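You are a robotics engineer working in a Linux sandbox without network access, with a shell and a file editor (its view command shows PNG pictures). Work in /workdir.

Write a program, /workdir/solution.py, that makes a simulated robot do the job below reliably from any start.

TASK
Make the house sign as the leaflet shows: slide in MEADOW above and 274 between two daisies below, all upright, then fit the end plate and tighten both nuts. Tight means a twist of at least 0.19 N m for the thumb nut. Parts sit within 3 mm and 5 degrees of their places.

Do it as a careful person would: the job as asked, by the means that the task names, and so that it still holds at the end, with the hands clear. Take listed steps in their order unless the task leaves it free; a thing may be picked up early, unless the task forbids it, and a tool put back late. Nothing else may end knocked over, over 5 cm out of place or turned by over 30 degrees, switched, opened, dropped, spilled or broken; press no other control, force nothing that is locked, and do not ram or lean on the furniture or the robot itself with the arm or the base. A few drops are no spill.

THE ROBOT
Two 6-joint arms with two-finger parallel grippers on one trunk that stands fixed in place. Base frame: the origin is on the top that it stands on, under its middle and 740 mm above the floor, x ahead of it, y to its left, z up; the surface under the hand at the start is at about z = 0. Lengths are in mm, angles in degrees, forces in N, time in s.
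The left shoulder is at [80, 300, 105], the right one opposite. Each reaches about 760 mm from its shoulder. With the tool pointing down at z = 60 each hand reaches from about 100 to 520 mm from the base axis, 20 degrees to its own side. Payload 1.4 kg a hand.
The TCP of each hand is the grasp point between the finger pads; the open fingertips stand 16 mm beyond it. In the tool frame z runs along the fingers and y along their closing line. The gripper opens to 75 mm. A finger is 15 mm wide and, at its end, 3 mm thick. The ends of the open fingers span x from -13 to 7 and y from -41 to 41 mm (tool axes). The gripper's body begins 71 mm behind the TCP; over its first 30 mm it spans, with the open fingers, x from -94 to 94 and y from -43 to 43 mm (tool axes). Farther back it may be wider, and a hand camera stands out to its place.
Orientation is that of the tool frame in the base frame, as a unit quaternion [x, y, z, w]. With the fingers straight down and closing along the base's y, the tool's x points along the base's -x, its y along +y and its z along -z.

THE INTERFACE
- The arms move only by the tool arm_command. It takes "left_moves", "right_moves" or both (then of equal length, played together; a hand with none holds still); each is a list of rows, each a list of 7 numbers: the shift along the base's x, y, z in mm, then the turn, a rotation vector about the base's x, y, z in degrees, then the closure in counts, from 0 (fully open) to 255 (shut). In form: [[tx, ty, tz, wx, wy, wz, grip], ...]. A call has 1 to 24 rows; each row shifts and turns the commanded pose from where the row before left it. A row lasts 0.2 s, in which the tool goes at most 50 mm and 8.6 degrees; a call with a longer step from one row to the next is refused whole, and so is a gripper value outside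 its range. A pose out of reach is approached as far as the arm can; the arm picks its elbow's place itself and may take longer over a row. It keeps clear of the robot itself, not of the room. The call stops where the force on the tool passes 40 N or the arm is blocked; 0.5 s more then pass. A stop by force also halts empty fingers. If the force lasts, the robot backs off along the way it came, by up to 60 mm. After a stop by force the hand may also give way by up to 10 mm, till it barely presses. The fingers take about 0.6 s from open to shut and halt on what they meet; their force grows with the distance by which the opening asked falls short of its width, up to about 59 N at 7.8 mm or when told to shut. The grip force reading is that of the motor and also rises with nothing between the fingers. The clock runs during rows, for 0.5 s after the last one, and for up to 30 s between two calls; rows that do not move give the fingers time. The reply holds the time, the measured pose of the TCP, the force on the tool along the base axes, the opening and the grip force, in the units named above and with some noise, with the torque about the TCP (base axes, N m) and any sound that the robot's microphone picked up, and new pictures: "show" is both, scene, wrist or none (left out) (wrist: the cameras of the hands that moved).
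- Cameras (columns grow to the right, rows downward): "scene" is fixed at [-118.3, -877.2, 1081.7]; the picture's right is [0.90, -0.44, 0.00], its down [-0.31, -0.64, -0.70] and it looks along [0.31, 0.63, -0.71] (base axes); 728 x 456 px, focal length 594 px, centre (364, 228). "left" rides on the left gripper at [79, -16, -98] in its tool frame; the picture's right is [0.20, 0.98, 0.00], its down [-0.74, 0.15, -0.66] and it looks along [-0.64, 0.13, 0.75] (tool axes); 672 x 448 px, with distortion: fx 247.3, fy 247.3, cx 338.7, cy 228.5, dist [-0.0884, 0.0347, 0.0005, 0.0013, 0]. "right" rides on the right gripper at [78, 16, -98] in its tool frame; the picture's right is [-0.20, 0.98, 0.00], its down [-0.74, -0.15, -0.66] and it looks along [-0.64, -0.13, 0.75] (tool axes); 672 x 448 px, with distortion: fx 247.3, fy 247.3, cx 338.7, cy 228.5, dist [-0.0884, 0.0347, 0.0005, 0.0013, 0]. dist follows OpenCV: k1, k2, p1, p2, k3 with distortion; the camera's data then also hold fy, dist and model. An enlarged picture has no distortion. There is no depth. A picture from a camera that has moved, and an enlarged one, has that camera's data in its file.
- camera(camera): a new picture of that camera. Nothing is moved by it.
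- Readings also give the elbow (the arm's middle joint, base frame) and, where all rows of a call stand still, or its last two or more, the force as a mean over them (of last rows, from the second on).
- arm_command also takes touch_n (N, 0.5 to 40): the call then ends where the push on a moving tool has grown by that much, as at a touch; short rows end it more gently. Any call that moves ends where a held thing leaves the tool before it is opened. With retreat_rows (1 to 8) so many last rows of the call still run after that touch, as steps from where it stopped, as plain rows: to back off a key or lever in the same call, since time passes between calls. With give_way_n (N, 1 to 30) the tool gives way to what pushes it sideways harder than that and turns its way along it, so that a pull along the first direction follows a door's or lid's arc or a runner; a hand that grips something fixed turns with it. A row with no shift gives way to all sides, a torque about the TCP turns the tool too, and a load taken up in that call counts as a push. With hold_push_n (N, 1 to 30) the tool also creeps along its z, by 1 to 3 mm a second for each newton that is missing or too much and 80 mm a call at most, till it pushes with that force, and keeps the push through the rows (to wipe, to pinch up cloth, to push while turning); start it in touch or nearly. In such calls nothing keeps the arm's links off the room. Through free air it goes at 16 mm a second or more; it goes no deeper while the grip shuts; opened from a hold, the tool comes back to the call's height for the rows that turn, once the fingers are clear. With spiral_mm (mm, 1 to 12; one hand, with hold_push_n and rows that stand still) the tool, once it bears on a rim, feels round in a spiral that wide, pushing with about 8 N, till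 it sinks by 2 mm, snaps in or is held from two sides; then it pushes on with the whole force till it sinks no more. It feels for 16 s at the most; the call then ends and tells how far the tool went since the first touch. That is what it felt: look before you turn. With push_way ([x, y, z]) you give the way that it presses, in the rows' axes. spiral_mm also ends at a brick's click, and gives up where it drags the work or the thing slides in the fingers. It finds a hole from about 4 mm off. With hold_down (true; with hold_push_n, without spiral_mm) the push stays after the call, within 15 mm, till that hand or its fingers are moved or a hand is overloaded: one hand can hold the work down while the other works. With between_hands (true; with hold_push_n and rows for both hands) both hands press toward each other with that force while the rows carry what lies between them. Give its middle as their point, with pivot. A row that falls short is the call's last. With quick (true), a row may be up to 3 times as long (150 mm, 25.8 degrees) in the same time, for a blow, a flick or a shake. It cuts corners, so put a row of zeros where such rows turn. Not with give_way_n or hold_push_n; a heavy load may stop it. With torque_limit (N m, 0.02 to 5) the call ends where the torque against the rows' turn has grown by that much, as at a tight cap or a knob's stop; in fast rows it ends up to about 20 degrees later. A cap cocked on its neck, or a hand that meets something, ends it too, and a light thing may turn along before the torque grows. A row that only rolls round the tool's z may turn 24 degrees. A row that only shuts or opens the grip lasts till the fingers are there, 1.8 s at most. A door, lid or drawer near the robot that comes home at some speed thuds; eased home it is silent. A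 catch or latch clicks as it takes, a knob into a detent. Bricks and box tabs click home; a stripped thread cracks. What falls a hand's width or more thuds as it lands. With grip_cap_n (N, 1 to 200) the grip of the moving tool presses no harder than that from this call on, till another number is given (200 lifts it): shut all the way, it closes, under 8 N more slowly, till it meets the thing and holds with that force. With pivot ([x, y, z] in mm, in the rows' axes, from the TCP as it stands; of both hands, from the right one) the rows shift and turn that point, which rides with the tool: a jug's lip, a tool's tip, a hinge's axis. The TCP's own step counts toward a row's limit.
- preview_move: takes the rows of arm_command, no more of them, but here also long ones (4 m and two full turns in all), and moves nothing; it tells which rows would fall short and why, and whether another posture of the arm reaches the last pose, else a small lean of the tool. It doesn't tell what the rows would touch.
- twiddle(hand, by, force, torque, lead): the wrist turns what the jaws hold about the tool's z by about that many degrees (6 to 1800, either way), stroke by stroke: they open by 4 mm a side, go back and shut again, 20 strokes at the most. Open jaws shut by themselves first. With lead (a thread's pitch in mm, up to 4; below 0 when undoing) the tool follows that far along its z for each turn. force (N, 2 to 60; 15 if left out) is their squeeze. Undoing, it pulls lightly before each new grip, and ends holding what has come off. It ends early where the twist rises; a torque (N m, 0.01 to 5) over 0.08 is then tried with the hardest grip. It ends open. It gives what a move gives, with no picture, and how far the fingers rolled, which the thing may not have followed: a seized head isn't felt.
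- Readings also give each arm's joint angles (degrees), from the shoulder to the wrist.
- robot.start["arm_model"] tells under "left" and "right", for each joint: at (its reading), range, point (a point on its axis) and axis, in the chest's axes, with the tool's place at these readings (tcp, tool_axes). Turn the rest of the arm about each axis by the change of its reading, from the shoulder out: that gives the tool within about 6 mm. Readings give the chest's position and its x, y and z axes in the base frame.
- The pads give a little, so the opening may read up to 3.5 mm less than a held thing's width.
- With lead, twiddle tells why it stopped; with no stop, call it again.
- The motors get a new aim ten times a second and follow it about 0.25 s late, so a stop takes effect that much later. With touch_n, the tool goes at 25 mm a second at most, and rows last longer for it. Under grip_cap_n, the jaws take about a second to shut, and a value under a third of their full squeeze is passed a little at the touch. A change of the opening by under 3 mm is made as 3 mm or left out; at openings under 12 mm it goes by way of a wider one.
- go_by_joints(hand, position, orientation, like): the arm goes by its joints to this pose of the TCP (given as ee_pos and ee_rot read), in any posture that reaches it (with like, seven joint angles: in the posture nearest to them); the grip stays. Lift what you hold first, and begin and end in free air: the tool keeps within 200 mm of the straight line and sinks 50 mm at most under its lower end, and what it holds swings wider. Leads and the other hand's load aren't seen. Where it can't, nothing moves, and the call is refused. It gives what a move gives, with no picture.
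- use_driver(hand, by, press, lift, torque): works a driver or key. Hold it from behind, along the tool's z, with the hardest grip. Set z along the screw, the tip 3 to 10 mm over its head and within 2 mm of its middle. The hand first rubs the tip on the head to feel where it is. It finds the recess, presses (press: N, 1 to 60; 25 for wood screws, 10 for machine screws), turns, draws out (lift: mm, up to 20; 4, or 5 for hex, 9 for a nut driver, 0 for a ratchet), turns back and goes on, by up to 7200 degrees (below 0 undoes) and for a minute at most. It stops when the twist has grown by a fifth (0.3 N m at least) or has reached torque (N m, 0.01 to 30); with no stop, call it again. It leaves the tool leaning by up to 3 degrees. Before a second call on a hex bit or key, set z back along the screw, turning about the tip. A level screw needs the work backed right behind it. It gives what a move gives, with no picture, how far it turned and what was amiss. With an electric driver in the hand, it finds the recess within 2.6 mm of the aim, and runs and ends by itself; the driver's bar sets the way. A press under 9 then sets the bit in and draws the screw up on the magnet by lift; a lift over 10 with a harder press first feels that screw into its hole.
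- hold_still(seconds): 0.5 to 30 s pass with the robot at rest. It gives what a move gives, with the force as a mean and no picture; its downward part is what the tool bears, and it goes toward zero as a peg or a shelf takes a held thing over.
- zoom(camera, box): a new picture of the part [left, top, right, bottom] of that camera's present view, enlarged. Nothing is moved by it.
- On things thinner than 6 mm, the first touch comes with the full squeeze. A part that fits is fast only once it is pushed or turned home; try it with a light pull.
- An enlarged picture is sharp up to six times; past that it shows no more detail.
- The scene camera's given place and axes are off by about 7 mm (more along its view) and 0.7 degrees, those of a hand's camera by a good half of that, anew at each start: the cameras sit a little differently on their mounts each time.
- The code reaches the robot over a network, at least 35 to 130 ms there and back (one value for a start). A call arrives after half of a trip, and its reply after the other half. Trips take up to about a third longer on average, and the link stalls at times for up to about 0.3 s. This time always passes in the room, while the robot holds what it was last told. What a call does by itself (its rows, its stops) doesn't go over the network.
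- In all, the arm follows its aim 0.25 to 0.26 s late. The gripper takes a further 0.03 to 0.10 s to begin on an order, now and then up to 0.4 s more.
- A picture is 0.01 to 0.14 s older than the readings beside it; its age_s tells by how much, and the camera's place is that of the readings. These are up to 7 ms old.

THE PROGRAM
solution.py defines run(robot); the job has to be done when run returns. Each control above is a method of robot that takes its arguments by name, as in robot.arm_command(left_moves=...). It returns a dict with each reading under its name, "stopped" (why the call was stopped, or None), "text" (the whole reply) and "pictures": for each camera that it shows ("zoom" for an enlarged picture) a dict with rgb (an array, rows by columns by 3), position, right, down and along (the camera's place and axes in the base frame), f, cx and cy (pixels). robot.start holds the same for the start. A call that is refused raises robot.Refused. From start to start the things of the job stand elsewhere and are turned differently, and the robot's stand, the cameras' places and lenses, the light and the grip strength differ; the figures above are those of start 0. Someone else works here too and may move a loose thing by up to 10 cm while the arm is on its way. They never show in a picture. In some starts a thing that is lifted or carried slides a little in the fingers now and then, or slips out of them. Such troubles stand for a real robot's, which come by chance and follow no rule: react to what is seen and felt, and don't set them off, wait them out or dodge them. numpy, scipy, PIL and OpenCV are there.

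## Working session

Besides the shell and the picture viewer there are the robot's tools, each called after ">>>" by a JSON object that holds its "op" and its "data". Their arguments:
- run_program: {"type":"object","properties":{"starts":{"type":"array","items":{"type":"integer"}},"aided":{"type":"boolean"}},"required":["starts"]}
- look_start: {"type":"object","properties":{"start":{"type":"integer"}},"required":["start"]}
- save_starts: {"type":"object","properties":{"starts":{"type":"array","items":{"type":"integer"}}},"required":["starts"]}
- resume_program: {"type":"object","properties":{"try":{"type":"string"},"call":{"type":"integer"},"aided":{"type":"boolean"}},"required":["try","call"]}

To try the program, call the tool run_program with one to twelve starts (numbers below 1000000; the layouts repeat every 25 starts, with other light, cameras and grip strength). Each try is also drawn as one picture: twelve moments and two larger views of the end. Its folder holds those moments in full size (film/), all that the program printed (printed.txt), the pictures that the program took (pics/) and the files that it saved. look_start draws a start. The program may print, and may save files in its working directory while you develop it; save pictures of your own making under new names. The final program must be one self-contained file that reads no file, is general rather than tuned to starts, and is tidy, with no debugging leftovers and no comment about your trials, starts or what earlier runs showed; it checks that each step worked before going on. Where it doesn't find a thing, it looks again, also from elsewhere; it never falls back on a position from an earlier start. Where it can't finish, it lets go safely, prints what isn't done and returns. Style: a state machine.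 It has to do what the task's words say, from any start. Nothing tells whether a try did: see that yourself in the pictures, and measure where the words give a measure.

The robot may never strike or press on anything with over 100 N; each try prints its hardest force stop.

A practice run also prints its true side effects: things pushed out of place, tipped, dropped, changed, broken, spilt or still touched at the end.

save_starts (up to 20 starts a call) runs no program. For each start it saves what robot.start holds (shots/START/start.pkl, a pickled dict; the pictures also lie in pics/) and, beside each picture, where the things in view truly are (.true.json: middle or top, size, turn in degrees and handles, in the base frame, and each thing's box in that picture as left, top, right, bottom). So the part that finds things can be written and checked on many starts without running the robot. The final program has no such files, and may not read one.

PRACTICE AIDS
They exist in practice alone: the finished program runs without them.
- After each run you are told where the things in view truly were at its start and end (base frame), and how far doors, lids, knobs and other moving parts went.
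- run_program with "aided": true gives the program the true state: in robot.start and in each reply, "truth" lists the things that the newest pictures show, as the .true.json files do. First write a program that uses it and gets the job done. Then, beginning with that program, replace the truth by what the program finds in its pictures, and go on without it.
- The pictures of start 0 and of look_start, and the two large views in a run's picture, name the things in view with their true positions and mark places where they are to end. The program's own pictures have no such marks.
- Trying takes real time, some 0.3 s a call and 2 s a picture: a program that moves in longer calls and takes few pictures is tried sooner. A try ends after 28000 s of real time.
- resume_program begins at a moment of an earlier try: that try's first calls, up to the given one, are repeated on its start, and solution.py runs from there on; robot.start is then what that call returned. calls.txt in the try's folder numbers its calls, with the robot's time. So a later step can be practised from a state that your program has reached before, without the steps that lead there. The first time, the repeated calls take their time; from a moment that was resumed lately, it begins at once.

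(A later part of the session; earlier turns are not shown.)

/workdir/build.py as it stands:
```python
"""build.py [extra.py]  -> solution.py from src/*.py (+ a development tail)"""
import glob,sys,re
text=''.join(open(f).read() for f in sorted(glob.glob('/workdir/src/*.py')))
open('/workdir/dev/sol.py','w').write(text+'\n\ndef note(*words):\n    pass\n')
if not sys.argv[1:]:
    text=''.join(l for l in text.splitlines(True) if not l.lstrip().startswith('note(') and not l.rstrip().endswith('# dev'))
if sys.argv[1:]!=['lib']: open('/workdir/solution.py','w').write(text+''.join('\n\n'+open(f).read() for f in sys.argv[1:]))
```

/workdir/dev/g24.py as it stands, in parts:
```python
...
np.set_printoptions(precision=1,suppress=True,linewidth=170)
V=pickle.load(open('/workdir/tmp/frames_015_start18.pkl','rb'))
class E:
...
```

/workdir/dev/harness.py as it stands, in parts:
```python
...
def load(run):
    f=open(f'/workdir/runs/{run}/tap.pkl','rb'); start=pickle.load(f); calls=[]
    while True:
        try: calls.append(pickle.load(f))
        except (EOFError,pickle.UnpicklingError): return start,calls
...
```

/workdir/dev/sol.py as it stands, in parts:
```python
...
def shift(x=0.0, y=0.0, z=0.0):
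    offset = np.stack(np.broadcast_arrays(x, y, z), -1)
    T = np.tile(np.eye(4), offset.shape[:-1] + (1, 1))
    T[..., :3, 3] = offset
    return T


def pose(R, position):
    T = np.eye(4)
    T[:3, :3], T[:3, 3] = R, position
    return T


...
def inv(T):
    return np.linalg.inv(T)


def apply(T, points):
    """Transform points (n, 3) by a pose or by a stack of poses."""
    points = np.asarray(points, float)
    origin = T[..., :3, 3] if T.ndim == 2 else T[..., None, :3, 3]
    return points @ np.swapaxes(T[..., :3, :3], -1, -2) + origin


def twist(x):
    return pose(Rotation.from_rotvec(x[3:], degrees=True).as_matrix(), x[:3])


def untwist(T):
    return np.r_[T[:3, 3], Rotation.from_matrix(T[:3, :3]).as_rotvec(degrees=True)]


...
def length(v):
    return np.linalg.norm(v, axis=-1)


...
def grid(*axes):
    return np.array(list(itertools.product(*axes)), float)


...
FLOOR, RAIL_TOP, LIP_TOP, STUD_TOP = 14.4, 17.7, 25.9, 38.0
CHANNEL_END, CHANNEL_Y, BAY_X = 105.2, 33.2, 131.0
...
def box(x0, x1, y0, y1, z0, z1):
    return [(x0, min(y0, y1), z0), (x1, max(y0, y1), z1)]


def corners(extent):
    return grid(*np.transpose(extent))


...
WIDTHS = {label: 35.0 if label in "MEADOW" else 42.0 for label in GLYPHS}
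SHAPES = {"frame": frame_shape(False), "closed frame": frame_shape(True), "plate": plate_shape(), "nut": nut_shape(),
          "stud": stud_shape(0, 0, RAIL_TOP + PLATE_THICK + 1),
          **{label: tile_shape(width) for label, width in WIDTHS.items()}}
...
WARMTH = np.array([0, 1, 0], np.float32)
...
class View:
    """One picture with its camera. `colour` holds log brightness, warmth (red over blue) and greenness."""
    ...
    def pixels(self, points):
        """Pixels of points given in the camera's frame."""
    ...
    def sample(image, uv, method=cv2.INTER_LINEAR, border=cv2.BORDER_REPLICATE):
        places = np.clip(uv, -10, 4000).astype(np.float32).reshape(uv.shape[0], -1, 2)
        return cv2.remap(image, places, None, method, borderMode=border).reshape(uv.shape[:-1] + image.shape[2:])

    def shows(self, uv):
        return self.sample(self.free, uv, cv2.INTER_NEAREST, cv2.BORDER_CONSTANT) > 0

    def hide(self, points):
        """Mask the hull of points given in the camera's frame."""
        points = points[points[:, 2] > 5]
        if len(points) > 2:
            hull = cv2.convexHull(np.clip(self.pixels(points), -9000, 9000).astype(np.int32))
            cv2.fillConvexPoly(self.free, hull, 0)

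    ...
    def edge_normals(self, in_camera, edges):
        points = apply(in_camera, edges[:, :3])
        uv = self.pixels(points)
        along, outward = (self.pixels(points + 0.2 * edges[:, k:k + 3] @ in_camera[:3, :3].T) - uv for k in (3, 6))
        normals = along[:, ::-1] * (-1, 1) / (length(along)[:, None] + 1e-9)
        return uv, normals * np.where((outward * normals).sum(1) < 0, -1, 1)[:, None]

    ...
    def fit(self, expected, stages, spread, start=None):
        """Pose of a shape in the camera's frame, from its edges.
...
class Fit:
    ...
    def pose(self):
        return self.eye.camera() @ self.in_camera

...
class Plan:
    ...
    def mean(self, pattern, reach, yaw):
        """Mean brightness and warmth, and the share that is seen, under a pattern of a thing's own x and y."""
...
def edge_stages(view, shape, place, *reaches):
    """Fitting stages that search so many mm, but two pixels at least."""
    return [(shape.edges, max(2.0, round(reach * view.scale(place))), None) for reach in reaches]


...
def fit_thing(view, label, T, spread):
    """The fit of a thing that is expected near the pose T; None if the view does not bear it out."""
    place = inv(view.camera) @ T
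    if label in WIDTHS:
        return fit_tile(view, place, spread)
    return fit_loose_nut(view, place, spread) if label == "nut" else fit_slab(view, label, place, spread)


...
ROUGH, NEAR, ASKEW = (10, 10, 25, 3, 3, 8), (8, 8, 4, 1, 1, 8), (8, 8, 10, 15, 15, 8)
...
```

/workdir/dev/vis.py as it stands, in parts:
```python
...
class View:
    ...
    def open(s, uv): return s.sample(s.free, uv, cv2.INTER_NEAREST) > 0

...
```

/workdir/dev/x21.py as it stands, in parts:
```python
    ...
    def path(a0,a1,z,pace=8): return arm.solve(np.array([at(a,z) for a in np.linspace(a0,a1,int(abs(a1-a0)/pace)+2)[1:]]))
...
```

```bash
cd /workdir; cat runs/021_start18/log.txt | cut -c1-220 | head -80; echo; head -c 3000 runs/021_start18/tap.txt; echo; cat runs/015_start18/log.txt | cut -c1-200 | head -70
```

```text
-- choose nut #484 0s
grip right 24.66 0 1.88 [ 403.1 -109.4    0. ]
-- approach nut #484 3s
measure nut v001 0.98/94 0.96/92
at [ 0.8  0.4 -0.2  0.   0.   0. ]
-- grasp nut #487 10s
down [-0.1 -0.5  2.1] 0.30
gap 23.70 24.66 [-0.2 -0.7  1.3] 0.32
-- carry nut #491 13s
to True [409.9 -41.1  38. ] 152.60
-- start_nut nut #492 17s
high v002 0.97/59 0.78/169 1.00/24 nut [ 0.3  1.3 60. ] ray [-15.2  -3.8] tilt 0.42 camz 183.52 hold [ 0.4  0.4 -0.6  0.1  0.4 -0. ] fr [1.4 0.7 0.8] [407.0, -48.0, 66.0]/-6.0/1 [-3.9, -2.9, -1.3] 23.70
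stud [131.8  66.4   0. ]
over v003 0.90/54 0.77/161 nut [ 0.9 -0.3 40.5] ray [-1.  -0.9] tilt 0.20 camz 163.65 hold [ 0.   0.  -0.1  0.1  0.1  0. ] fr [0.9 0.4 0.8] [405.0, -48.0, 46.0]/-5.0/1 [-1.5, -0.2, -1.9] 23.70
down [-0.3  1.6 -5.8] 0.27
first lag 0.22 off [-0.7 -0.6 -6.5] j6 0.42 M [-0.05, 0.05, 0.09] F [-1.5, -0.1, -0.8] 22.20 52.10 [405.0, -47.0, 38.0]/-172.0/0
back lag -0.22 off [-0.6  0.5 -8.9] j6 -0.67 M [-0.02, 0.03, -0.04] F [2.1, 2.2, 0.0] 37.40 0.00 [405.0, -47.0, 38.0]/-173.0/0
shut lag 0.18 off [-0.2  0.8 -8.8] j6 -0.27 M [0.03, -0.01, 0.01] F [1.2, 0.9, -0.1] 22.60 20.20 [405.0, -47.0, 38.0]/-172.0/0
fwd lag 0.44 off [-1.9  1.9 -9.8] j6 0.49 M [0.13, -0.11, 0.02] F [2.4, 1.4, 0.4] 22.60 20.00 [405.0, -47.0, 38.0]/10.0/0
back lag -0.14 off [-0.5  0.  -9. ] j6 -0.50 M [-0.04, 0.06, -0.02] F [3.8, 2.5, -0.2] 36.60 0.10 [405.0, -47.0, 38.0]/10.0/0
shut lag 0.10 off [ 0.1  0.3 -8.5] j6 -0.20 M [0.0, -0.02, -0.03] F [0.9, 0.5, -0.4] 22.60 20.10 [404.0, -47.0, 38.0]/9.0/0
fwd lag 0.56 off [-2.2  2.3 -9.3] j6 0.52 M [-0.02, 0.11, 0.05] F [2.9, 3.0, 0.4] 22.60 19.80 [404.0, -47.0, 37.0]/-170.0/0
back lag 0.04 off [-0.4  0.4 -8.7] j6 -0.34 M [0.01, 0.05, -0.02] F [2.9, 1.8, 0.5] 36.60 0.10 [404.0, -47.0, 37.0]/-170.0/0
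shut lag 0.24 off [-0.2  0.3 -8.4] j6 -0.13 M [0.0, -0.01, -0.02] F [1.9, 0.4, 0.2] 22.60 20.40 [404.0, -47.0, 37.0]/-170.0/0
fwd lag 0.54 off [-2.7  1.8 -9.8] j6 0.51 M [0.0, 0.07, 0.09] F [-1.8, 0.0, -0.1] 22.60 20.20 [404.0, -47.0, 37.0]/10.0/0
back lag -0.02 off [-1.1  0.  -9.3] j6 -0.44 M [0.0, -0.04, -0.01] F [0.2, 0.7, 0.6] 36.60 0.10 [404.0, -47.0, 37.0]/10.0/0
shut lag 0.27 off [-0.6  0.4 -8.7] j6 -0.16 M [-0.01, -0.01, -0.03] F [1.7, 0.7, 0.2] 22.60 20.50 [404.0, -47.0, 37.0]/10.0/0
fwd lag 0.16 off [-2.1  2.  -9.9] j6 0.16 M [-0.1, 0.15, 0.08] F [4.0, 2.8, 0.5] 22.60 20.80 [404.0, -47.0, 36.0]/-170.0/0
back lag -0.10 off [ 0.4  0.3 -9.2] j6 -0.49 M [-0.01, 0.04, 0.02] F [1.8, 1.5, 0.6] 36.60 0.00 [404.0, -47.0, 36.0]/-170.0/0
shut lag 0.28 off [-0.1  0.  -9.1] j6 -0.10 M [0.0, -0.05, -0.03] F [1.0, 0.5, 0.5] 22.60 19.90 [404.0, -47.0, 36.0]/-170.0/0
fwd lag 0.23 off [ -2.9   1.8 -10.5] j6 0.27 M [-0.07, 0.05, 0.07] F [-2.2, 1.4, 0.4] 22.60 19.90 [404.0, -47.0, 36.0]/10.0/0
back lag 0.01 off [-0.6 -0.9 -9. ] j6 -0.22 M [0.01, 0.01, 0.01] F [-0.4, -0.2, 0.5] 36.60 0.10 [404.0, -47.0, 36.0]/10.0/0
shut lag 0.18 off [-0.1 -0.1 -8.9] j6 -0.12 M [-0.02, 0.01, -0.01] F [1.4, 0.5, -0.4] 22.60 20.40 [404.0, -47.0, 36.0]/10.0/0
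fwd lag 0.32 off [ -2.7   1.9 -10.3] j6 0.33 M [0.08, -0.16, 0.03] F [0.2, 1.2, -0.2] 22.60 20.80 [404.0, -47.0, 35.0]/-170.0/0
back lag 0.15 off [-0.7  0.  -8.9] j6 -0.25 M [0.05, 0.04, -0.05] F [2.4, 1.9, 0.2] 36.60 0.00 [404.0, -47.0, 35.0]/-170.0/0
shut lag 0.35 off [-0.4  0.3 -9.2] j6 -0.06 M [0.0, -0.02, -0.02] F [0.7, -0.8, -0.4] 22.60 20.60 [404.0, -47.0, 35.0]/-170.0/0
fwd lag 0.60 off [ -2.5   1.9 -10.1] j6 0.58 M [0.02, 0.09, 0.06] F [2.9, 2.4, 0.1] 22.60 20.40 [404.0, -47.0, 35.0]/10.0/0
back lag -0.02 off [ 0.9 -0.3 -9.1] j6 -0.21 M [0.0, 0.03, -0.02] F [2.7, 2.8, 0.9] 36.60 0.10 [404.0, -47.0, 35.0]/10.0/0
shut lag 0.27 off [ 0.2 -0.2 -9. ] j6 -0.00 M [-0.02, -0.04, 0.0] F [0.4, -0.1, 0.4] 22.60 20.50 [404.0, -47.0, 35.0]/10.0/0
fwd lag 0.41 off [ -2.7   2.4 -10.2] j6 0.36 M [0.13, -0.14, 0.08] F [-1.7, 0.8, -1.3] 22.60 20.10 [404.0, -47.0, 34.0]/-170.0/0
back lag 0.05 off [ 0.1  0.6 -8.7] j6 -0.20 M [-0.01, -0.01, -0.02] F [-0.6, -0.3, -1.0] 36.60 0.00 [404.0, -47.0, 34.0]/-170.0/0
shut lag 0.13 off [-0.4  0.1 -8.2] j6 -0.20 M [-0.02, 0.03, 0.0] F [0.2, 0.4, 0.0] 22.60 19.90 [404.0, -47.0, 34.0]/-170.0/0
fwd lag 0.68 off [-2.8  1.8 -9.2] j6 0.62 M [0.07, -0.14, 0.02] F [-0.1, 1.7, -0.7] 22.60 19.90 [404.0, -47.0, 34.0]/10.0/0
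back lag 0.04 off [ 0.3  0.3 -8.7] j6 -0.27 M [0.0, -0.01, -0.02] F [2.8, 2.2, 0.5] 36.60 0.00 [404.0, -47.0, 34.0]/10.0/0
shut lag 0.38 off [-0.6  0.6 -8.4] j6 -0.07 M [0.0, -0.05, -0.02] F [0.2, 1.3, 0.7] 22.60 20.20 [404.0, -47.0, 34.0]/10.0/0
fwd lag 0.58 off [-2.   1.4 -9.8] j6 0.68 M [0.04, -0.12, 0.05] F [-0.2, 1.7, 0.5] 22.60 20.40 [404.0, -47.0, 33.0]/-170.0/0
back lag 0.03 off [ 0.3 -0.9 -8.6] j6 -0.21 M [-0.01, 0.0, -0.02] F [2.7, 2.0, -0.1] 36.60 0.00 [404.0, -47.0, 33.0]/-170.0/0
shut lag 0.24 off [ 0.2 -0.9 -8.7] j6 -0.00 M [0.05, -0.03, -0.06] F [0.0, -0.5, 0.0] 22.60 20.40 [404.0, -47.0, 33.0]/-170.0/0
fwd lag 0.39 off [-3.   2.7 -9.9] j6 0.35 M [-0.07, 0.15, 0.04] F [2.7, 2.9, 0.2] 22.60 19.70 [404.0, -47.0, 33.0]/10.0/0
back lag -0.20 off [-0.5  0.4 -8.5] j6 -0.61 M [-0.01, 0.03, -0.03] F [2.7, 2.3, 0.1] 36.60 0.10 [404.0, -47.0, 33.0]/10.0/0
shut lag 0.14 off [-0.5  0.1 -9.2] j6 -0.21 M [0.01, -0.02, -0.03] F [-1.0, -1.0, -0.8] 22.60 19.90 [404.0, -47.0, 33.0]/10.0/0
fwd lag 1.18 off [-2.5  0.7 -9.6] j6 1.12 M [0.04, -0.06, 0.15] F [-1.6, 0.3, 0.4] 24.10 22.80 [404.0, -47.0, 32.0]/-13.0/0
back lag 0.19 off [-1.   0.6 -9.1] j6 -0.23 M [0.03, 0.01, -0.02] F [-1.9, -0.8, 0.4] 37.00 0.10 [404.0, -47.0, 32.0]/-13.0/0
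shut lag 0.38 off [-0.6  0.4 -8.9] j6 -0.02 M [0.03, -0.04, -0.02] F [-0.3, -0.1, -0.2] 24.10 17.00 [404.0, -47.0, 32.0]/-13.0/0
fwd lag 1.50 off [-2.2  0.3 -9.8] j6 1.49 M [0.07, -0.09, 0.15] F [-0.6, -0.1, 0.4] 24.10 23.10 [404.0, -47.0, 32.0]/-13.0/0
back lag 0.17 off [-0.1  0.2 -9.2] j6 -0.16 M [0.01, -0.04, -0.01] F [-0.4, 1.6, -0.3] 37.00 0.00 [404.0, -47.0, 32.0]/-13.0/0
shut lag 0.28 off [-0.6  0.2 -9.6] j6 -0.17 M [-0.02, -0.05, -0.01] F [0.6, -0.4, -0.2] 24.10 16.50 [404.0, -47.0, 32.0]/-13.0/0
fwd lag 1.25 off [-1.9  0.4 -9.7] j6 1.28 M [0.04, 0.05, 0.16] F [3.3, 2.6, 0.2] 24.10 22.90 [404.0, -47.0, 32.0]/-14.0/0

485 arm_command {'left_moves': 22} t=739.3 real=3.7 stop=None left joints allow a turn about the tool's z of: [120.0, -120.0]
486 arm_command {'right_moves': 16} t=743.3 real=1.8 stop=None right joints allow a turn about the tool's z of: [130.0, -110.0]
487 zoom {'camera': 'right', 'box': [227, 73, 439, 215]} t=None real=0.6 stop=None 3.00 times; it has an f, cx and cy of its own
488 arm_command {'right_moves': 4} t=745.1 real=0.8 stop=None right joints allow a turn about the tool's z of: [130.0, -110.0]
489 arm_command {'right_moves': 3} t=746.3 real=0.6 stop=None right joints allow a turn about the tool's z of: [130.0, -110.0]
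490 arm_command {'right_moves': 1} t=747.3 real=0.7 stop=None right joints allow a turn about the tool's z of: [130.0, -110.0]
491 arm_command {'right_moves': 5} t=748.9 real=1.3 stop=None right joints allow a turn about the tool's z of: [130.0, -110.0]
492 arm_command {'right_moves': 13} t=752.7 real=2.9 stop=None right joints allow a turn about the tool's z of: [200.0, -30.0]
493 arm_command {'right_moves': 3} t=753.9 real=0.9 stop=None right joints allow a turn about the tool's z of: [70.0, -30.0]
494 zoom {'camera': 'right', 'box': [228, 103, 460, 257]} t=None real=0.6 stop=None 2.79 times; it has an f, cx and cy of its own
495 camera {'camera': 'scene'} t=None real=0.8 stop=None taken
496 arm_command {'right_moves': 3} t=755.4 real=1.0 stop=None right joints allow a turn about the tool's z of: [200.0, -30.0]
497 arm_command {'right_moves': 3} t=756.6 real=0.9 stop=None right joints allow a turn about the tool's z of: [200.0, -30.0]
498 arm_command {'right_moves': 3} t=757.8 real=1.0 stop=None right joints allow a turn about the tool's z of: [200.0, -30.0]
499 arm_command {'right_moves': 3} t=759.1 real=1.0 stop=None right joints allow a turn about the tool's z of: [200.0, -30.0]
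500 arm_command {'right_moves': 3} t=760.3 real=1.0 stop=None right joints allow a turn about the tool's z of: [200.0, -30.0]
501 zoom {'camera': 'right', 'box': [217, 110, 471, 279]} t=None real=0.6 stop=None 2.55 times; it has an f, cx and cy of its own
502 camera {'camera': 'scene'} t=None real=0.6 stop=None taken
503 arm_command {'right_moves': 6} t=762.4 real=2.5 stop=None right joints allow a turn about the tool's z of: [200.0, -30.0]
504 arm_command {'right_moves': 24} t=768.0 real=10.1 stop=None right joints allow a turn about the tool's z of: [20.0, -210.0]
505 camera {'camera': 'scene'} t=None real=0.7 stop=None taken
506 arm_command {'right_moves': 1} t=769.0 real=1.0 stop=None right joints allow a turn about the tool's z of: [20.0, -210.0]
507 arm_command {'right_moves': 24} t=774.5 real=2.9 stop=None right joints allow a turn about the tool's z of: [200.0, -30.0]
508 camera {'camera': 'scene'} t=None real=0.5 stop=None taken
509 arm_command {'right_moves': 1, 'grip_cap_n': 20} t=776.5 real=2.2 stop=None right joints allow a turn about the tool's z of: [200.0, -30.0]
510 camera {'camera': 'scene'} t=None real=0.7 stop=None taken
5
-- survey M #0 0s
marks frame:23 E:3 M:6 D:4 W:8 4:3 2:4 A:5 5:2 O:1 daisy:3 daisy:3 7:1 7:1 plate:8 nut:13 nut:11 [np.float64(50.0), np.float64(-50.0)]
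-- choose M #67 117s
grip right 55.00 0 3.24 [ 313.4 -167.7    0. ]
-- approach M #67 118s
measure M v001 1.00/128 1.00/128
at [-0.3  0.1  0.5  0.   0.   0. ]
-- grasp M #70 125s
down [ 0.3  0.8 -1.2] 0.15
gap 54.00 55.00 [ 0.4  0.5 -1.2] 0.24
-- carry M #74 128s
to False [ 300. -200.    0.] -30.00
-- put_down M #75 133s
hold v002 1.00/91
slid [-0.1  0.3 -0.8  0.1 -0.2 -0.2]
-- choose M #80 137s
grip right 35.00 0 0.05 [ 300.4 -200.3    0. ]
-- approach M #80 137s
measure M v003 1.00/128 1.00/128
at [ 0.  -0.7 -0.3  0.   0.  -0.1]
-- grasp M #82 140s
down [ 0.5 -0.7 -0. ] 0.11
gap 33.70 35.00 [ 0.4 -0.5 -0. ] 0.13
-- carry M #86 143s
to True [375.5 -42.2  14. ] -87.25
-- lay_tile M #87 145s
hold v004 0.96/74
slid [-0.7 -0.6 -0.3  0.3 -0.1  0. ]
frame v005 0.83/206 [-0.7  0.3  0.  -0.3  0.1 -0.4]
over [ 0.2 -0.1 -1.4] 0.12
laid [-0.   1.  -0.6] 0.25
-- slide_tile M #96 153s
bay v006 0.98/126
frame v007 0.99/275 [ 0.9  1.6 -1.2 -0.1 -0.1 -0.5]
in bay [-2.6 -2.   1.8  0.9  0.7  0.4]
push 134.50 [ 1.3 -0.1  0.4] [-2.8, -2.3, -1.0]
push 111.25 [ 2.6 -0.5  0.5] [-2.4, -2.5, -0.8]
push 88 [ 2.6 -0.2  1.1] [-2.5, -2.3, -0.5]
-- choose E #110 163s
grip left 35.00 0 3.04 [265.9 466.5   0. ]
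-- approach E #110 164s
measure E v008 0.88/112 0.88/112
at [-0.4 -0.1 -0.1  0.   0.  -0.1]
-- grasp E #113 167s
down [0.6 1.4 0.4] 0.25
gap 33.70 35.00 [0.7 1.  0.4] 0.14
-- carry E #118 171s
to False [200.  75.   0.] 0.00
-- put_down E #119 175s
hold v009 0.88/69
slid [-0.5  0.  -0.7  0.1  0.   0.1]
-- choose E #124 180s
grip right 35.00 0 0.03 [200.4  75.1   0. ]
-- approach E #124 180s
measure E v010 1.00/128 1.00/128
at [ 0.  -0.6  0.5  0.   0.  -0.1]
-- grasp E #127 186s
down [-0.4  0.5  0. ] 0.20
gap 33.70 35.00 [ 0.7  0.5 -0.6] 0.18
-- carry E #131 191s
to True [375.8 -42.4  14. ] -87.31
-- lay_tile E #132 194s
hold v011 0.94/73
slid [-0.7  0.4  0.4  0.3  0.  -0.3]
frame v012 0.99/244 [ 1.6  2.4 -0.7 -0.2  0.  -0.6]
over [-1.1 -0.4 -1.5] 0.33
laid [-0.2 -0.1  0.8] 0.19
-- slide_tile E #141 203s
bay v013 0.99/127
frame v014 0.98/270 [ 1.4  1.7 -1.1 -0.1 -0.1 -0.4]
```

```bash
cd /workdir; echo '{}' > dev/cfg.json; python build.py lib; cat > dev/g25.py <<'EOF'
import sys,pickle,time; sys.path.insert(0,'/workdir/dev')
from sol import *
np.set_printoptions(precision=1,suppress=True,linewidth=170)
V=pickle.load(open('/workdir/tmp/frames_015_start18.pkl','rb'))
class E:
    def __init__(s,T): s.T=T
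    def camera(s): return s.T
def slab(view,label,place,spread,variant):
    shape, scale = SHAPES[label], view.scale(place)
    reaches = [round(reach * scale) for reach in 1.5 * spread[0] / np.array([1, 2, 4]) if reach > max(2, 2.5 / scale)]
    fine=edge_stages(view, shape, place, 2, 1, 0.7)
    best = view.fit(place, [(shape.outline, reach, WARMTH) for reach in reaches] + fine, spread)
    n=1
    if variant==0: return best,n
    first=best.in_camera
    starts={1:[first@shift(x,y) for x,y in sorted(grid((0,-4,4),(0,-3,3,-6,6)),key=length)[1:]],
            2:[place@shift(x,y) for x,y in sorted(grid((0,-4,4,-8,8),(0,-3,3,-6,6,-9,9)),key=length)],
            3:[place@shift(x,y) for x,y in sorted(grid((0,-5,5),(0,-4,4,-8,8)),key=length)]}[variant]
    for s in starts:
        if best.share>0.93: break
        f=view.fit(place,edge_stages(view,shape,place,3,2,1,.7),spread,start=s); n+=1
        if f.share>best.share: best=f
    return best,n
for variant in (0,1,2,3):
  rng=np.random.default_rng(0); tot=[]; N=0; t=time.time()
  for k,v in enumerate(V):
    w=View(v['pic'],E(inv(v['T']))); w.free=v['free'].copy()
    ref=max((w.fit(v['T'],edge_stages(w,SHAPES['frame'],v['T'],2,2,1,1,.7),(5,5,3,.4,.4,2),start=v['T']@shift(0,y,z)) for y in(-3,0,3) for z in (0,3)),key=lambda f:f.share)
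    for j in range(6):
        P=ref.in_camera@shift(131)@twist(rng.normal(size=6)*[4,4,2,.3,.3,.8])@shift(-131)
        f,n=slab(w,'frame',P,(5,5,3,.4,.4,2),variant); N+=n
        d=(inv(ref.in_camera)@f.in_camera@shift(131,0,14))[:3,3]-[131,0,14]
        tot.append((length(d),f.share))
        if variant in(0,2) and length(d)>1.2 and (variant or j==0): print(k,d,round(f.share,2),f.count,round(ref.share,2),ref.count)
  tot=np.array(tot); print('variant',variant,(tot[:,0]<1.2).mean(),N/len(tot),(time.time()-t)/len(tot))
EOF
python dev/g25.py
```

```text
2 [-1.4 -2.5  3.9] 0.82 210 1.0 266
3 [-5.6 -0.   0.1] 0.74 252 0.94 326
6 [ 0.8  1.5 -1.6] 0.93 234 0.98 248
7 [-0.2 -2.5  1. ] 0.78 233 0.98 296
10 [-6.1  8.8  2.4] 0.22 58 1.0 265
11 [ 5.9  0.1 -0.1] 0.75 259 0.96 322
12 [ 2.8  0.  -0. ] 0.77 327 0.95 400
13 [ 0.4 -2.8 -6.6] 0.39 175 0.95 400
14 [ 6. -0.  0.] 0.75 407 0.99 530
16 [ 1.5 -0.1  0.2] 0.86 467 0.99 536
17 [-5.  -0.  -0.2] 0.76 382 0.99 520
18 [ 0.8  3.4 -3.5] 0.83 358 0.98 421
21 [ 0.6  7.  -4.7] 0.55 281 0.95 478
variant 0 0.4722222222222222 1.0 0.0893540879090627
variant 1 0.8819444444444444 3.826388888888889 0.18584638171725804
0 [-3.  -0.1  0.3] 0.89 240 0.99 269
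4 [ 2.7  0.1 -0.3] 0.94 392 0.99 398
6 [ 0.7  1.5 -1.6] 0.94 237 0.98 248
6 [ 0.5  0.8 -0.9] 0.96 242 0.98 248
7 [ 1.   3.8 -2. ] 0.83 254 0.98 296
13 [ 0.4  1.3 -0.8] 0.69 293 0.95 400
13 [ 5.7 -0.   0.1] 0.73 315 0.95 400
21 [ 0.2  1.3 -0.4] 0.71 368 0.95 478
23 [ 1.5  0.7 -0.5] 0.95 379 0.98 397
variant 2 0.9375 8.29861111111111 0.31739578644434613
variant 3 0.8333333333333334 5.833333333333333 0.2534586207734214
```

```bash
cd /workdir; cat > dev/g26.py <<'EOF'
import sys,pickle,time; sys.path.insert(0,'/workdir/dev')
from sol import *
np.set_printoptions(precision=1,suppress=True,linewidth=170)
V=pickle.load(open('/workdir/tmp/frames_015_start18.pkl','rb'))
class E:
    def __init__(s,T): s.T=T
    def camera(s): return s.T
def starts(view,shape,place,reach,clip,count):
    edges=shape.edges(inv(place)[:3,3])
    edges=edges[view.shows(view.pixels(apply(place,edges[:,:3]))[:,None])[:,0]]
    edges=edges[::len(edges)//150+1]
    step=max(1.5/view.scale(place),1.2)
    r=np.arange(-reach,reach+.01,step)
    nudges=grid(r,r,(-4,-2,0,2,4))
    normals=view.edge_normals(place,edges)[1]*max(1,.6*step*view.scale(place))
    uv=view.pixels(apply(place,edges[:,:3]+nudges[:,None]))
    image=cv2.GaussianBlur(view.plain,(0,0),1)
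    contrast=length(view.sample(image,uv+normals)-view.sample(image,uv-normals))
    score=(np.minimum(contrast,clip)*view.shows(uv)).mean(1)
    out=[]
    for k in range(count):
        n=nudges[score.argmax()]; out.append(place@shift(*n)); score[length(nudges-n)<3]=0
    return out
def slab(view,label,place,spread,variant):
    shape, scale = SHAPES[label], view.scale(place)
    reaches = [round(reach * scale) for reach in 1.5 * spread[0] / np.array([1, 2, 4]) if reach > max(2, 2.5 / scale)]
    fine=edge_stages(view, shape, place, 2, 1, 0.7)
    best = view.fit(place, [(shape.outline, reach, WARMTH) for reach in reaches] + fine, spread)
    n=1
    if best.share>0.95: return best,n
    for s in starts(view,shape,best.in_camera if variant[1] and best.share>.5 else place,10,variant[0],4):
        f=view.fit(place,edge_stages(view,shape,place,2,1.5,1,.7),spread,start=s); n+=1
        if f.share>best.share: best=f
        if best.share>0.95: break
    return best,n
for variant in ((.08,0),(.15,0),(.3,0),(.08,1),(.15,1)):
  rng=np.random.default_rng(0); tot=[]; N=0; t=time.time()
  for k,v in enumerate(V):
    w=View(v['pic'],E(inv(v['T']))); w.free=v['free'].copy()
    ref=max((w.fit(v['T'],edge_stages(w,SHAPES['frame'],v['T'],2,2,1,1,.7),(5,5,3,.4,.4,2),start=v['T']@shift(0,y,z)) for y in(-3,0,3) for z in (0,3)),key=lambda f:f.share)
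    for j in range(6):
        P=ref.in_camera@shift(131)@twist(rng.normal(size=6)*[4,4,2,.3,.3,.8])@shift(-131)
        f,n=slab(w,'frame',P,(5,5,3,.4,.4,2),variant); N+=n
        d=(inv(ref.in_camera)@f.in_camera@shift(131,0,14))[:3,3]-[131,0,14]
        tot.append((length(d),f.share))
        if length(d)>1.2: print('  ',k,d,round(f.share,2),f.count,round(ref.share,2),ref.count)
  tot=np.array(tot); print('variant',variant,(tot[:,0]<1.2).mean(),N/len(tot),(time.time()-t)/len(tot))
EOF
python dev/g26.py
```

```text
   6 [ 0.   1.3 -1.4] 0.95 244 0.98 248
   6 [ 0.5  0.8 -0.9] 0.96 242 0.98 248
   14 [-0.4 -1.1  1.1] 0.88 469 0.99 530
   15 [ 5.8 -0.1  0.1] 0.74 407 0.99 523
   20 [-3.4 -0.1  0.3] 0.81 408 0.96 503
   21 [ 1.6 -0.   0.7] 0.55 296 0.95 478
variant (0.08, 0) 0.9583333333333334 1.9305555555555556 0.12959658934010398
   6 [ 0.8  1.5 -1.6] 0.93 234 0.98 248
   6 [ 0.5  0.8 -0.9] 0.96 242 0.98 248
   12 [ 1.  -0.4  0.8] 0.82 341 0.95 400
   14 [-0.9 -3.   2.7] 0.79 419 0.99 530
   15 [ 5.8 -0.1  0.1] 0.74 407 0.99 523
   16 [ 1.5 -0.1  0.2] 0.86 467 0.99 536
   20 [-3.4 -0.1  0.3] 0.81 408 0.96 503
   21 [ 1.3 -0.1  0.1] 0.85 442 0.95 478
   21 [1.4 3.7 0.9] 0.53 277 0.95 478
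variant (0.15, 0) 0.9375 2.0208333333333335 0.12931182814968956
   6 [ 0.7  1.5 -1.6] 0.93 235 0.98 248
   6 [ 0.5  0.8 -0.9] 0.96 242 0.98 248
   9 [ 0.1 -0.7  1. ] 0.98 428 0.98 434
   12 [ 1.  -0.4  0.8] 0.82 341 0.95 400
   14 [-0.9 -3.   2.7] 0.79 419 0.99 530
   15 [ 5.8 -0.1  0.1] 0.74 407 0.99 523
   16 [ 1.5 -0.1  0.2] 0.86 467 0.99 536
   16 [-0.4 -1.2  1.2] 0.87 455 0.99 536
   17 [-2.7 -0.2  0.2] 0.85 427 0.99 520
   20 [-3.4 -0.1  0.3] 0.81 408 0.96 503
   21 [-4.9  0.   0. ] 0.8 397 0.95 478
   21 [ 2.6 -1.6  1.6] 0.52 285 0.95 478
   23 [ 1.5  0.7 -0.5] 0.95 379 0.98 397
variant (0.3, 0) 0.9097222222222222 2.1458333333333335 0.14968108634154
   6 [ 0.7  1.5 -1.6] 0.94 236 0.98 248
   6 [ 0.5  0.8 -0.9] 0.96 242 0.98 248
   21 [ 1.6 -0.   0.7] 0.55 296 0.95 478
variant (0.08, 1) 0.9791666666666666 1.8333333333333333 0.13289721806844076
   6 [ 0.7  1.5 -1.6] 0.94 236 0.98 248
   6 [ 0.5  0.8 -0.9] 0.96 242 0.98 248
   6 [-0.4 -0.8  0.8] 0.95 243 0.98 248
   21 [1.4 3.7 0.9] 0.53 277 0.95 478
variant (0.15, 1) 0.9722222222222222 1.8472222222222223 0.131787551773919
```

```bash
cd /workdir; cat dev/g23.py; for d in runs/013_*; do echo $d $(stat -c '%y' $d/solution.py | cut -c12-19) $(stat -c '%y' $d/tap.txt | cut -c12-19) $(ls $d | tr '\n' ' '); done; du -sh runs; df -h /workdir | tail -1; grep -h "stop=[^N]" runs/*/tap.txt | sed 's/.*stop=//' | cut -c1-200 | sort | uniq -c | sort -rn | head -20
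```

```text
import sys,pickle; sys.path.insert(0,'/workdir/dev')
from sol import *
np.set_printoptions(precision=1,suppress=True,linewidth=170)
V=pickle.load(open('/workdir/tmp/frames_015_start18.pkl','rb'))
class E:
    def __init__(s,T): s.T=T
    def camera(s): return s.T
labs=[l for l in ['M','E','A','D','O','W','daisy','2','7','4','daisy'] for _ in (0,1)]
for k,v in enumerate(V):
    w=View(v['pic'],E(inv(v['expected']))); w.free=v['free'].copy()
    f=fit_thing(w,'frame',np.eye(4),(5,5,3,.4,.4,2)); out=[k,f and f'{f.share:.2f} {f.count}',f and untwist(f.pose@shift(131,0,14))-[131,0,14,0,0,0]]
    if k%2 and k<22:
        y=CHANNEL_Y if k<12 else -CHANNEL_Y; laid=f.pose@shift(131,y,FLOOR); w.free[:]=1; w.free[380:]=0
        t=fit_thing(w,labs[k],laid,ASKEW); d=untwist(inv(laid)@t.pose); out+=[d,rear_edge(w,f.pose,y),131+d[0]+WIDTHS[labs[k]]/2, rear_edge(w,f.pose,-y)]
    print(*out)
runs/013_start0 04:12:20 calls.txt film film.png pics printed.txt solution.py survey.pkl
runs/013_start12 04:12:08 calls.txt film film.png pics printed.txt solution.py survey.pkl
runs/013_start20 04:12:11 calls.txt film film.png pics printed.txt solution.py survey.pkl
runs/013_start37 04:12:11 calls.txt film film.png pics printed.txt solution.py survey.pkl
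runs/013_start4 04:12:23 calls.txt film film.png pics printed.txt solution.py survey.pkl
runs/013_start7 04:12:11 calls.txt film film.png pics printed.txt solution.py survey.pkl
1.6G	runs
/dev/vda        252G  3.2G   78G   4% /
      1 the jaws are shut, and hold nothing fingers rolled: 0.0 | strokes: 0 | stopped: the jaws are shut, and hold nothing
      1 the grip shut on nothing fingers rolled: 180.0 | strokes: 2 | stopped: the grip shut on nothing
      1 the grip shut on nothing fingers rolled: 0.0 | strokes: 0 | stopped: the grip shut on nothingstat: cannot statx 'runs/013_start0/tap.txt': No such file or directory
stat: cannot statx 'runs/013_start12/tap.txt': No such file or directory
stat: cannot statx 'runs/013_start20/tap.txt': No such file or directory
stat: cannot statx 'runs/013_start37/tap.txt': No such file or directory
stat: cannot statx 'runs/013_start4/tap.txt': No such file or directory
stat: cannot statx 'runs/013_start7/tap.txt': No such file or directory
```

```bash
cd /workdir; for d in runs/013_*; do echo $d $(stat -c '%y' $d/survey.pkl | cut -c12-19) $(stat -c '%w' $d | cut -c12-19) $(stat -c '%y' $d/film.png | cut -c12-19) $(ls $d/pics | wc -l); done; cat > dev/g27.py <<'EOF'
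import sys,pickle; sys.path.insert(0,'/workdir/dev')
from sol import *
np.set_printoptions(precision=1,suppress=True,linewidth=170)
V=pickle.load(open('/workdir/tmp/frames_015_start18.pkl','rb'))
class E:
    def __init__(s,T): s.T=T
    def camera(s): return s.T
labs=[l for l in ['M','E','A','D','O','W','daisy','2','7','4','daisy'] for _ in (0,1)]
LIPS=[box(-106,CHANNEL_END+.5,a,b,22.5,LIP_TOP) for a,b in ((-8.5,8.5),(57.7,75),(-75,-57.7))]
rng=np.random.default_rng(0)
for k,v in enumerate(V):
    w=View(v['pic'],E(inv(v['T']))); w.free=v['free'].copy()
    f=max((w.fit(v['T'],edge_stages(w,SHAPES['frame'],v['T'],2,2,1,1,.7),(5,5,3,.4,.4,2),start=v['T']@shift(0,y,z)) for y in(-3,0,3) for z in (0,3)),key=lambda f:f.share)
    if k%2 and 2<k<22:
        prev=labs[k-2]; y=CHANNEL_Y if k-2<12 else -CHANNEL_Y
        w.free[:]=1; w.free[380:]=0
        for l in LIPS: w.hide(apply(f.in_camera,corners(l)))
        out=[k,prev]
        for dx in (-4,0,4):
            at=f.pose@shift(89+dx-WIDTHS[prev]/2,y,FLOOR)
            t=fit_thing(w,prev,at,ASKEW)
            out+=[f'{t.label} {t.share:.2f}/{t.count}',untwist(inv(f.pose@shift(-WIDTHS[prev]/2,y,FLOOR))@t.pose)] if t else [None]
        print(*out)
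EOF
python dev/g27.py
```

```text
runs/013_start0 04:13:30 04:12:20 00:00:00 100
runs/013_start12 04:13:06 04:12:08 00:00:00 82
runs/013_start20 04:13:21 04:12:11 00:00:00 100
runs/013_start37 04:13:08 04:12:11 00:00:00 82
runs/013_start4 04:13:39 04:12:23 00:00:00 100
runs/013_start7 04:13:21 04:12:11 00:00:00 100
3 M None None None
5 E None None E 0.99/78 [94.6  1.4 -2.1 -0.5  0.6 -0. ]
7 A None None None
9 D None D 0.96/74 [96.1 -3.7  2.7  0.1  0.2  1.3] D 0.97/77 [94.3  0.8 -1.6 -0.1  0.2  1.3]
11 O None None None
13 W None None None
15 daisy None None None
17 2 None None None
19 7 None None None
21 4 None None 4 0.96/80 [95.2  2.  -1.9 -0.4  0.4 -0.4]
```

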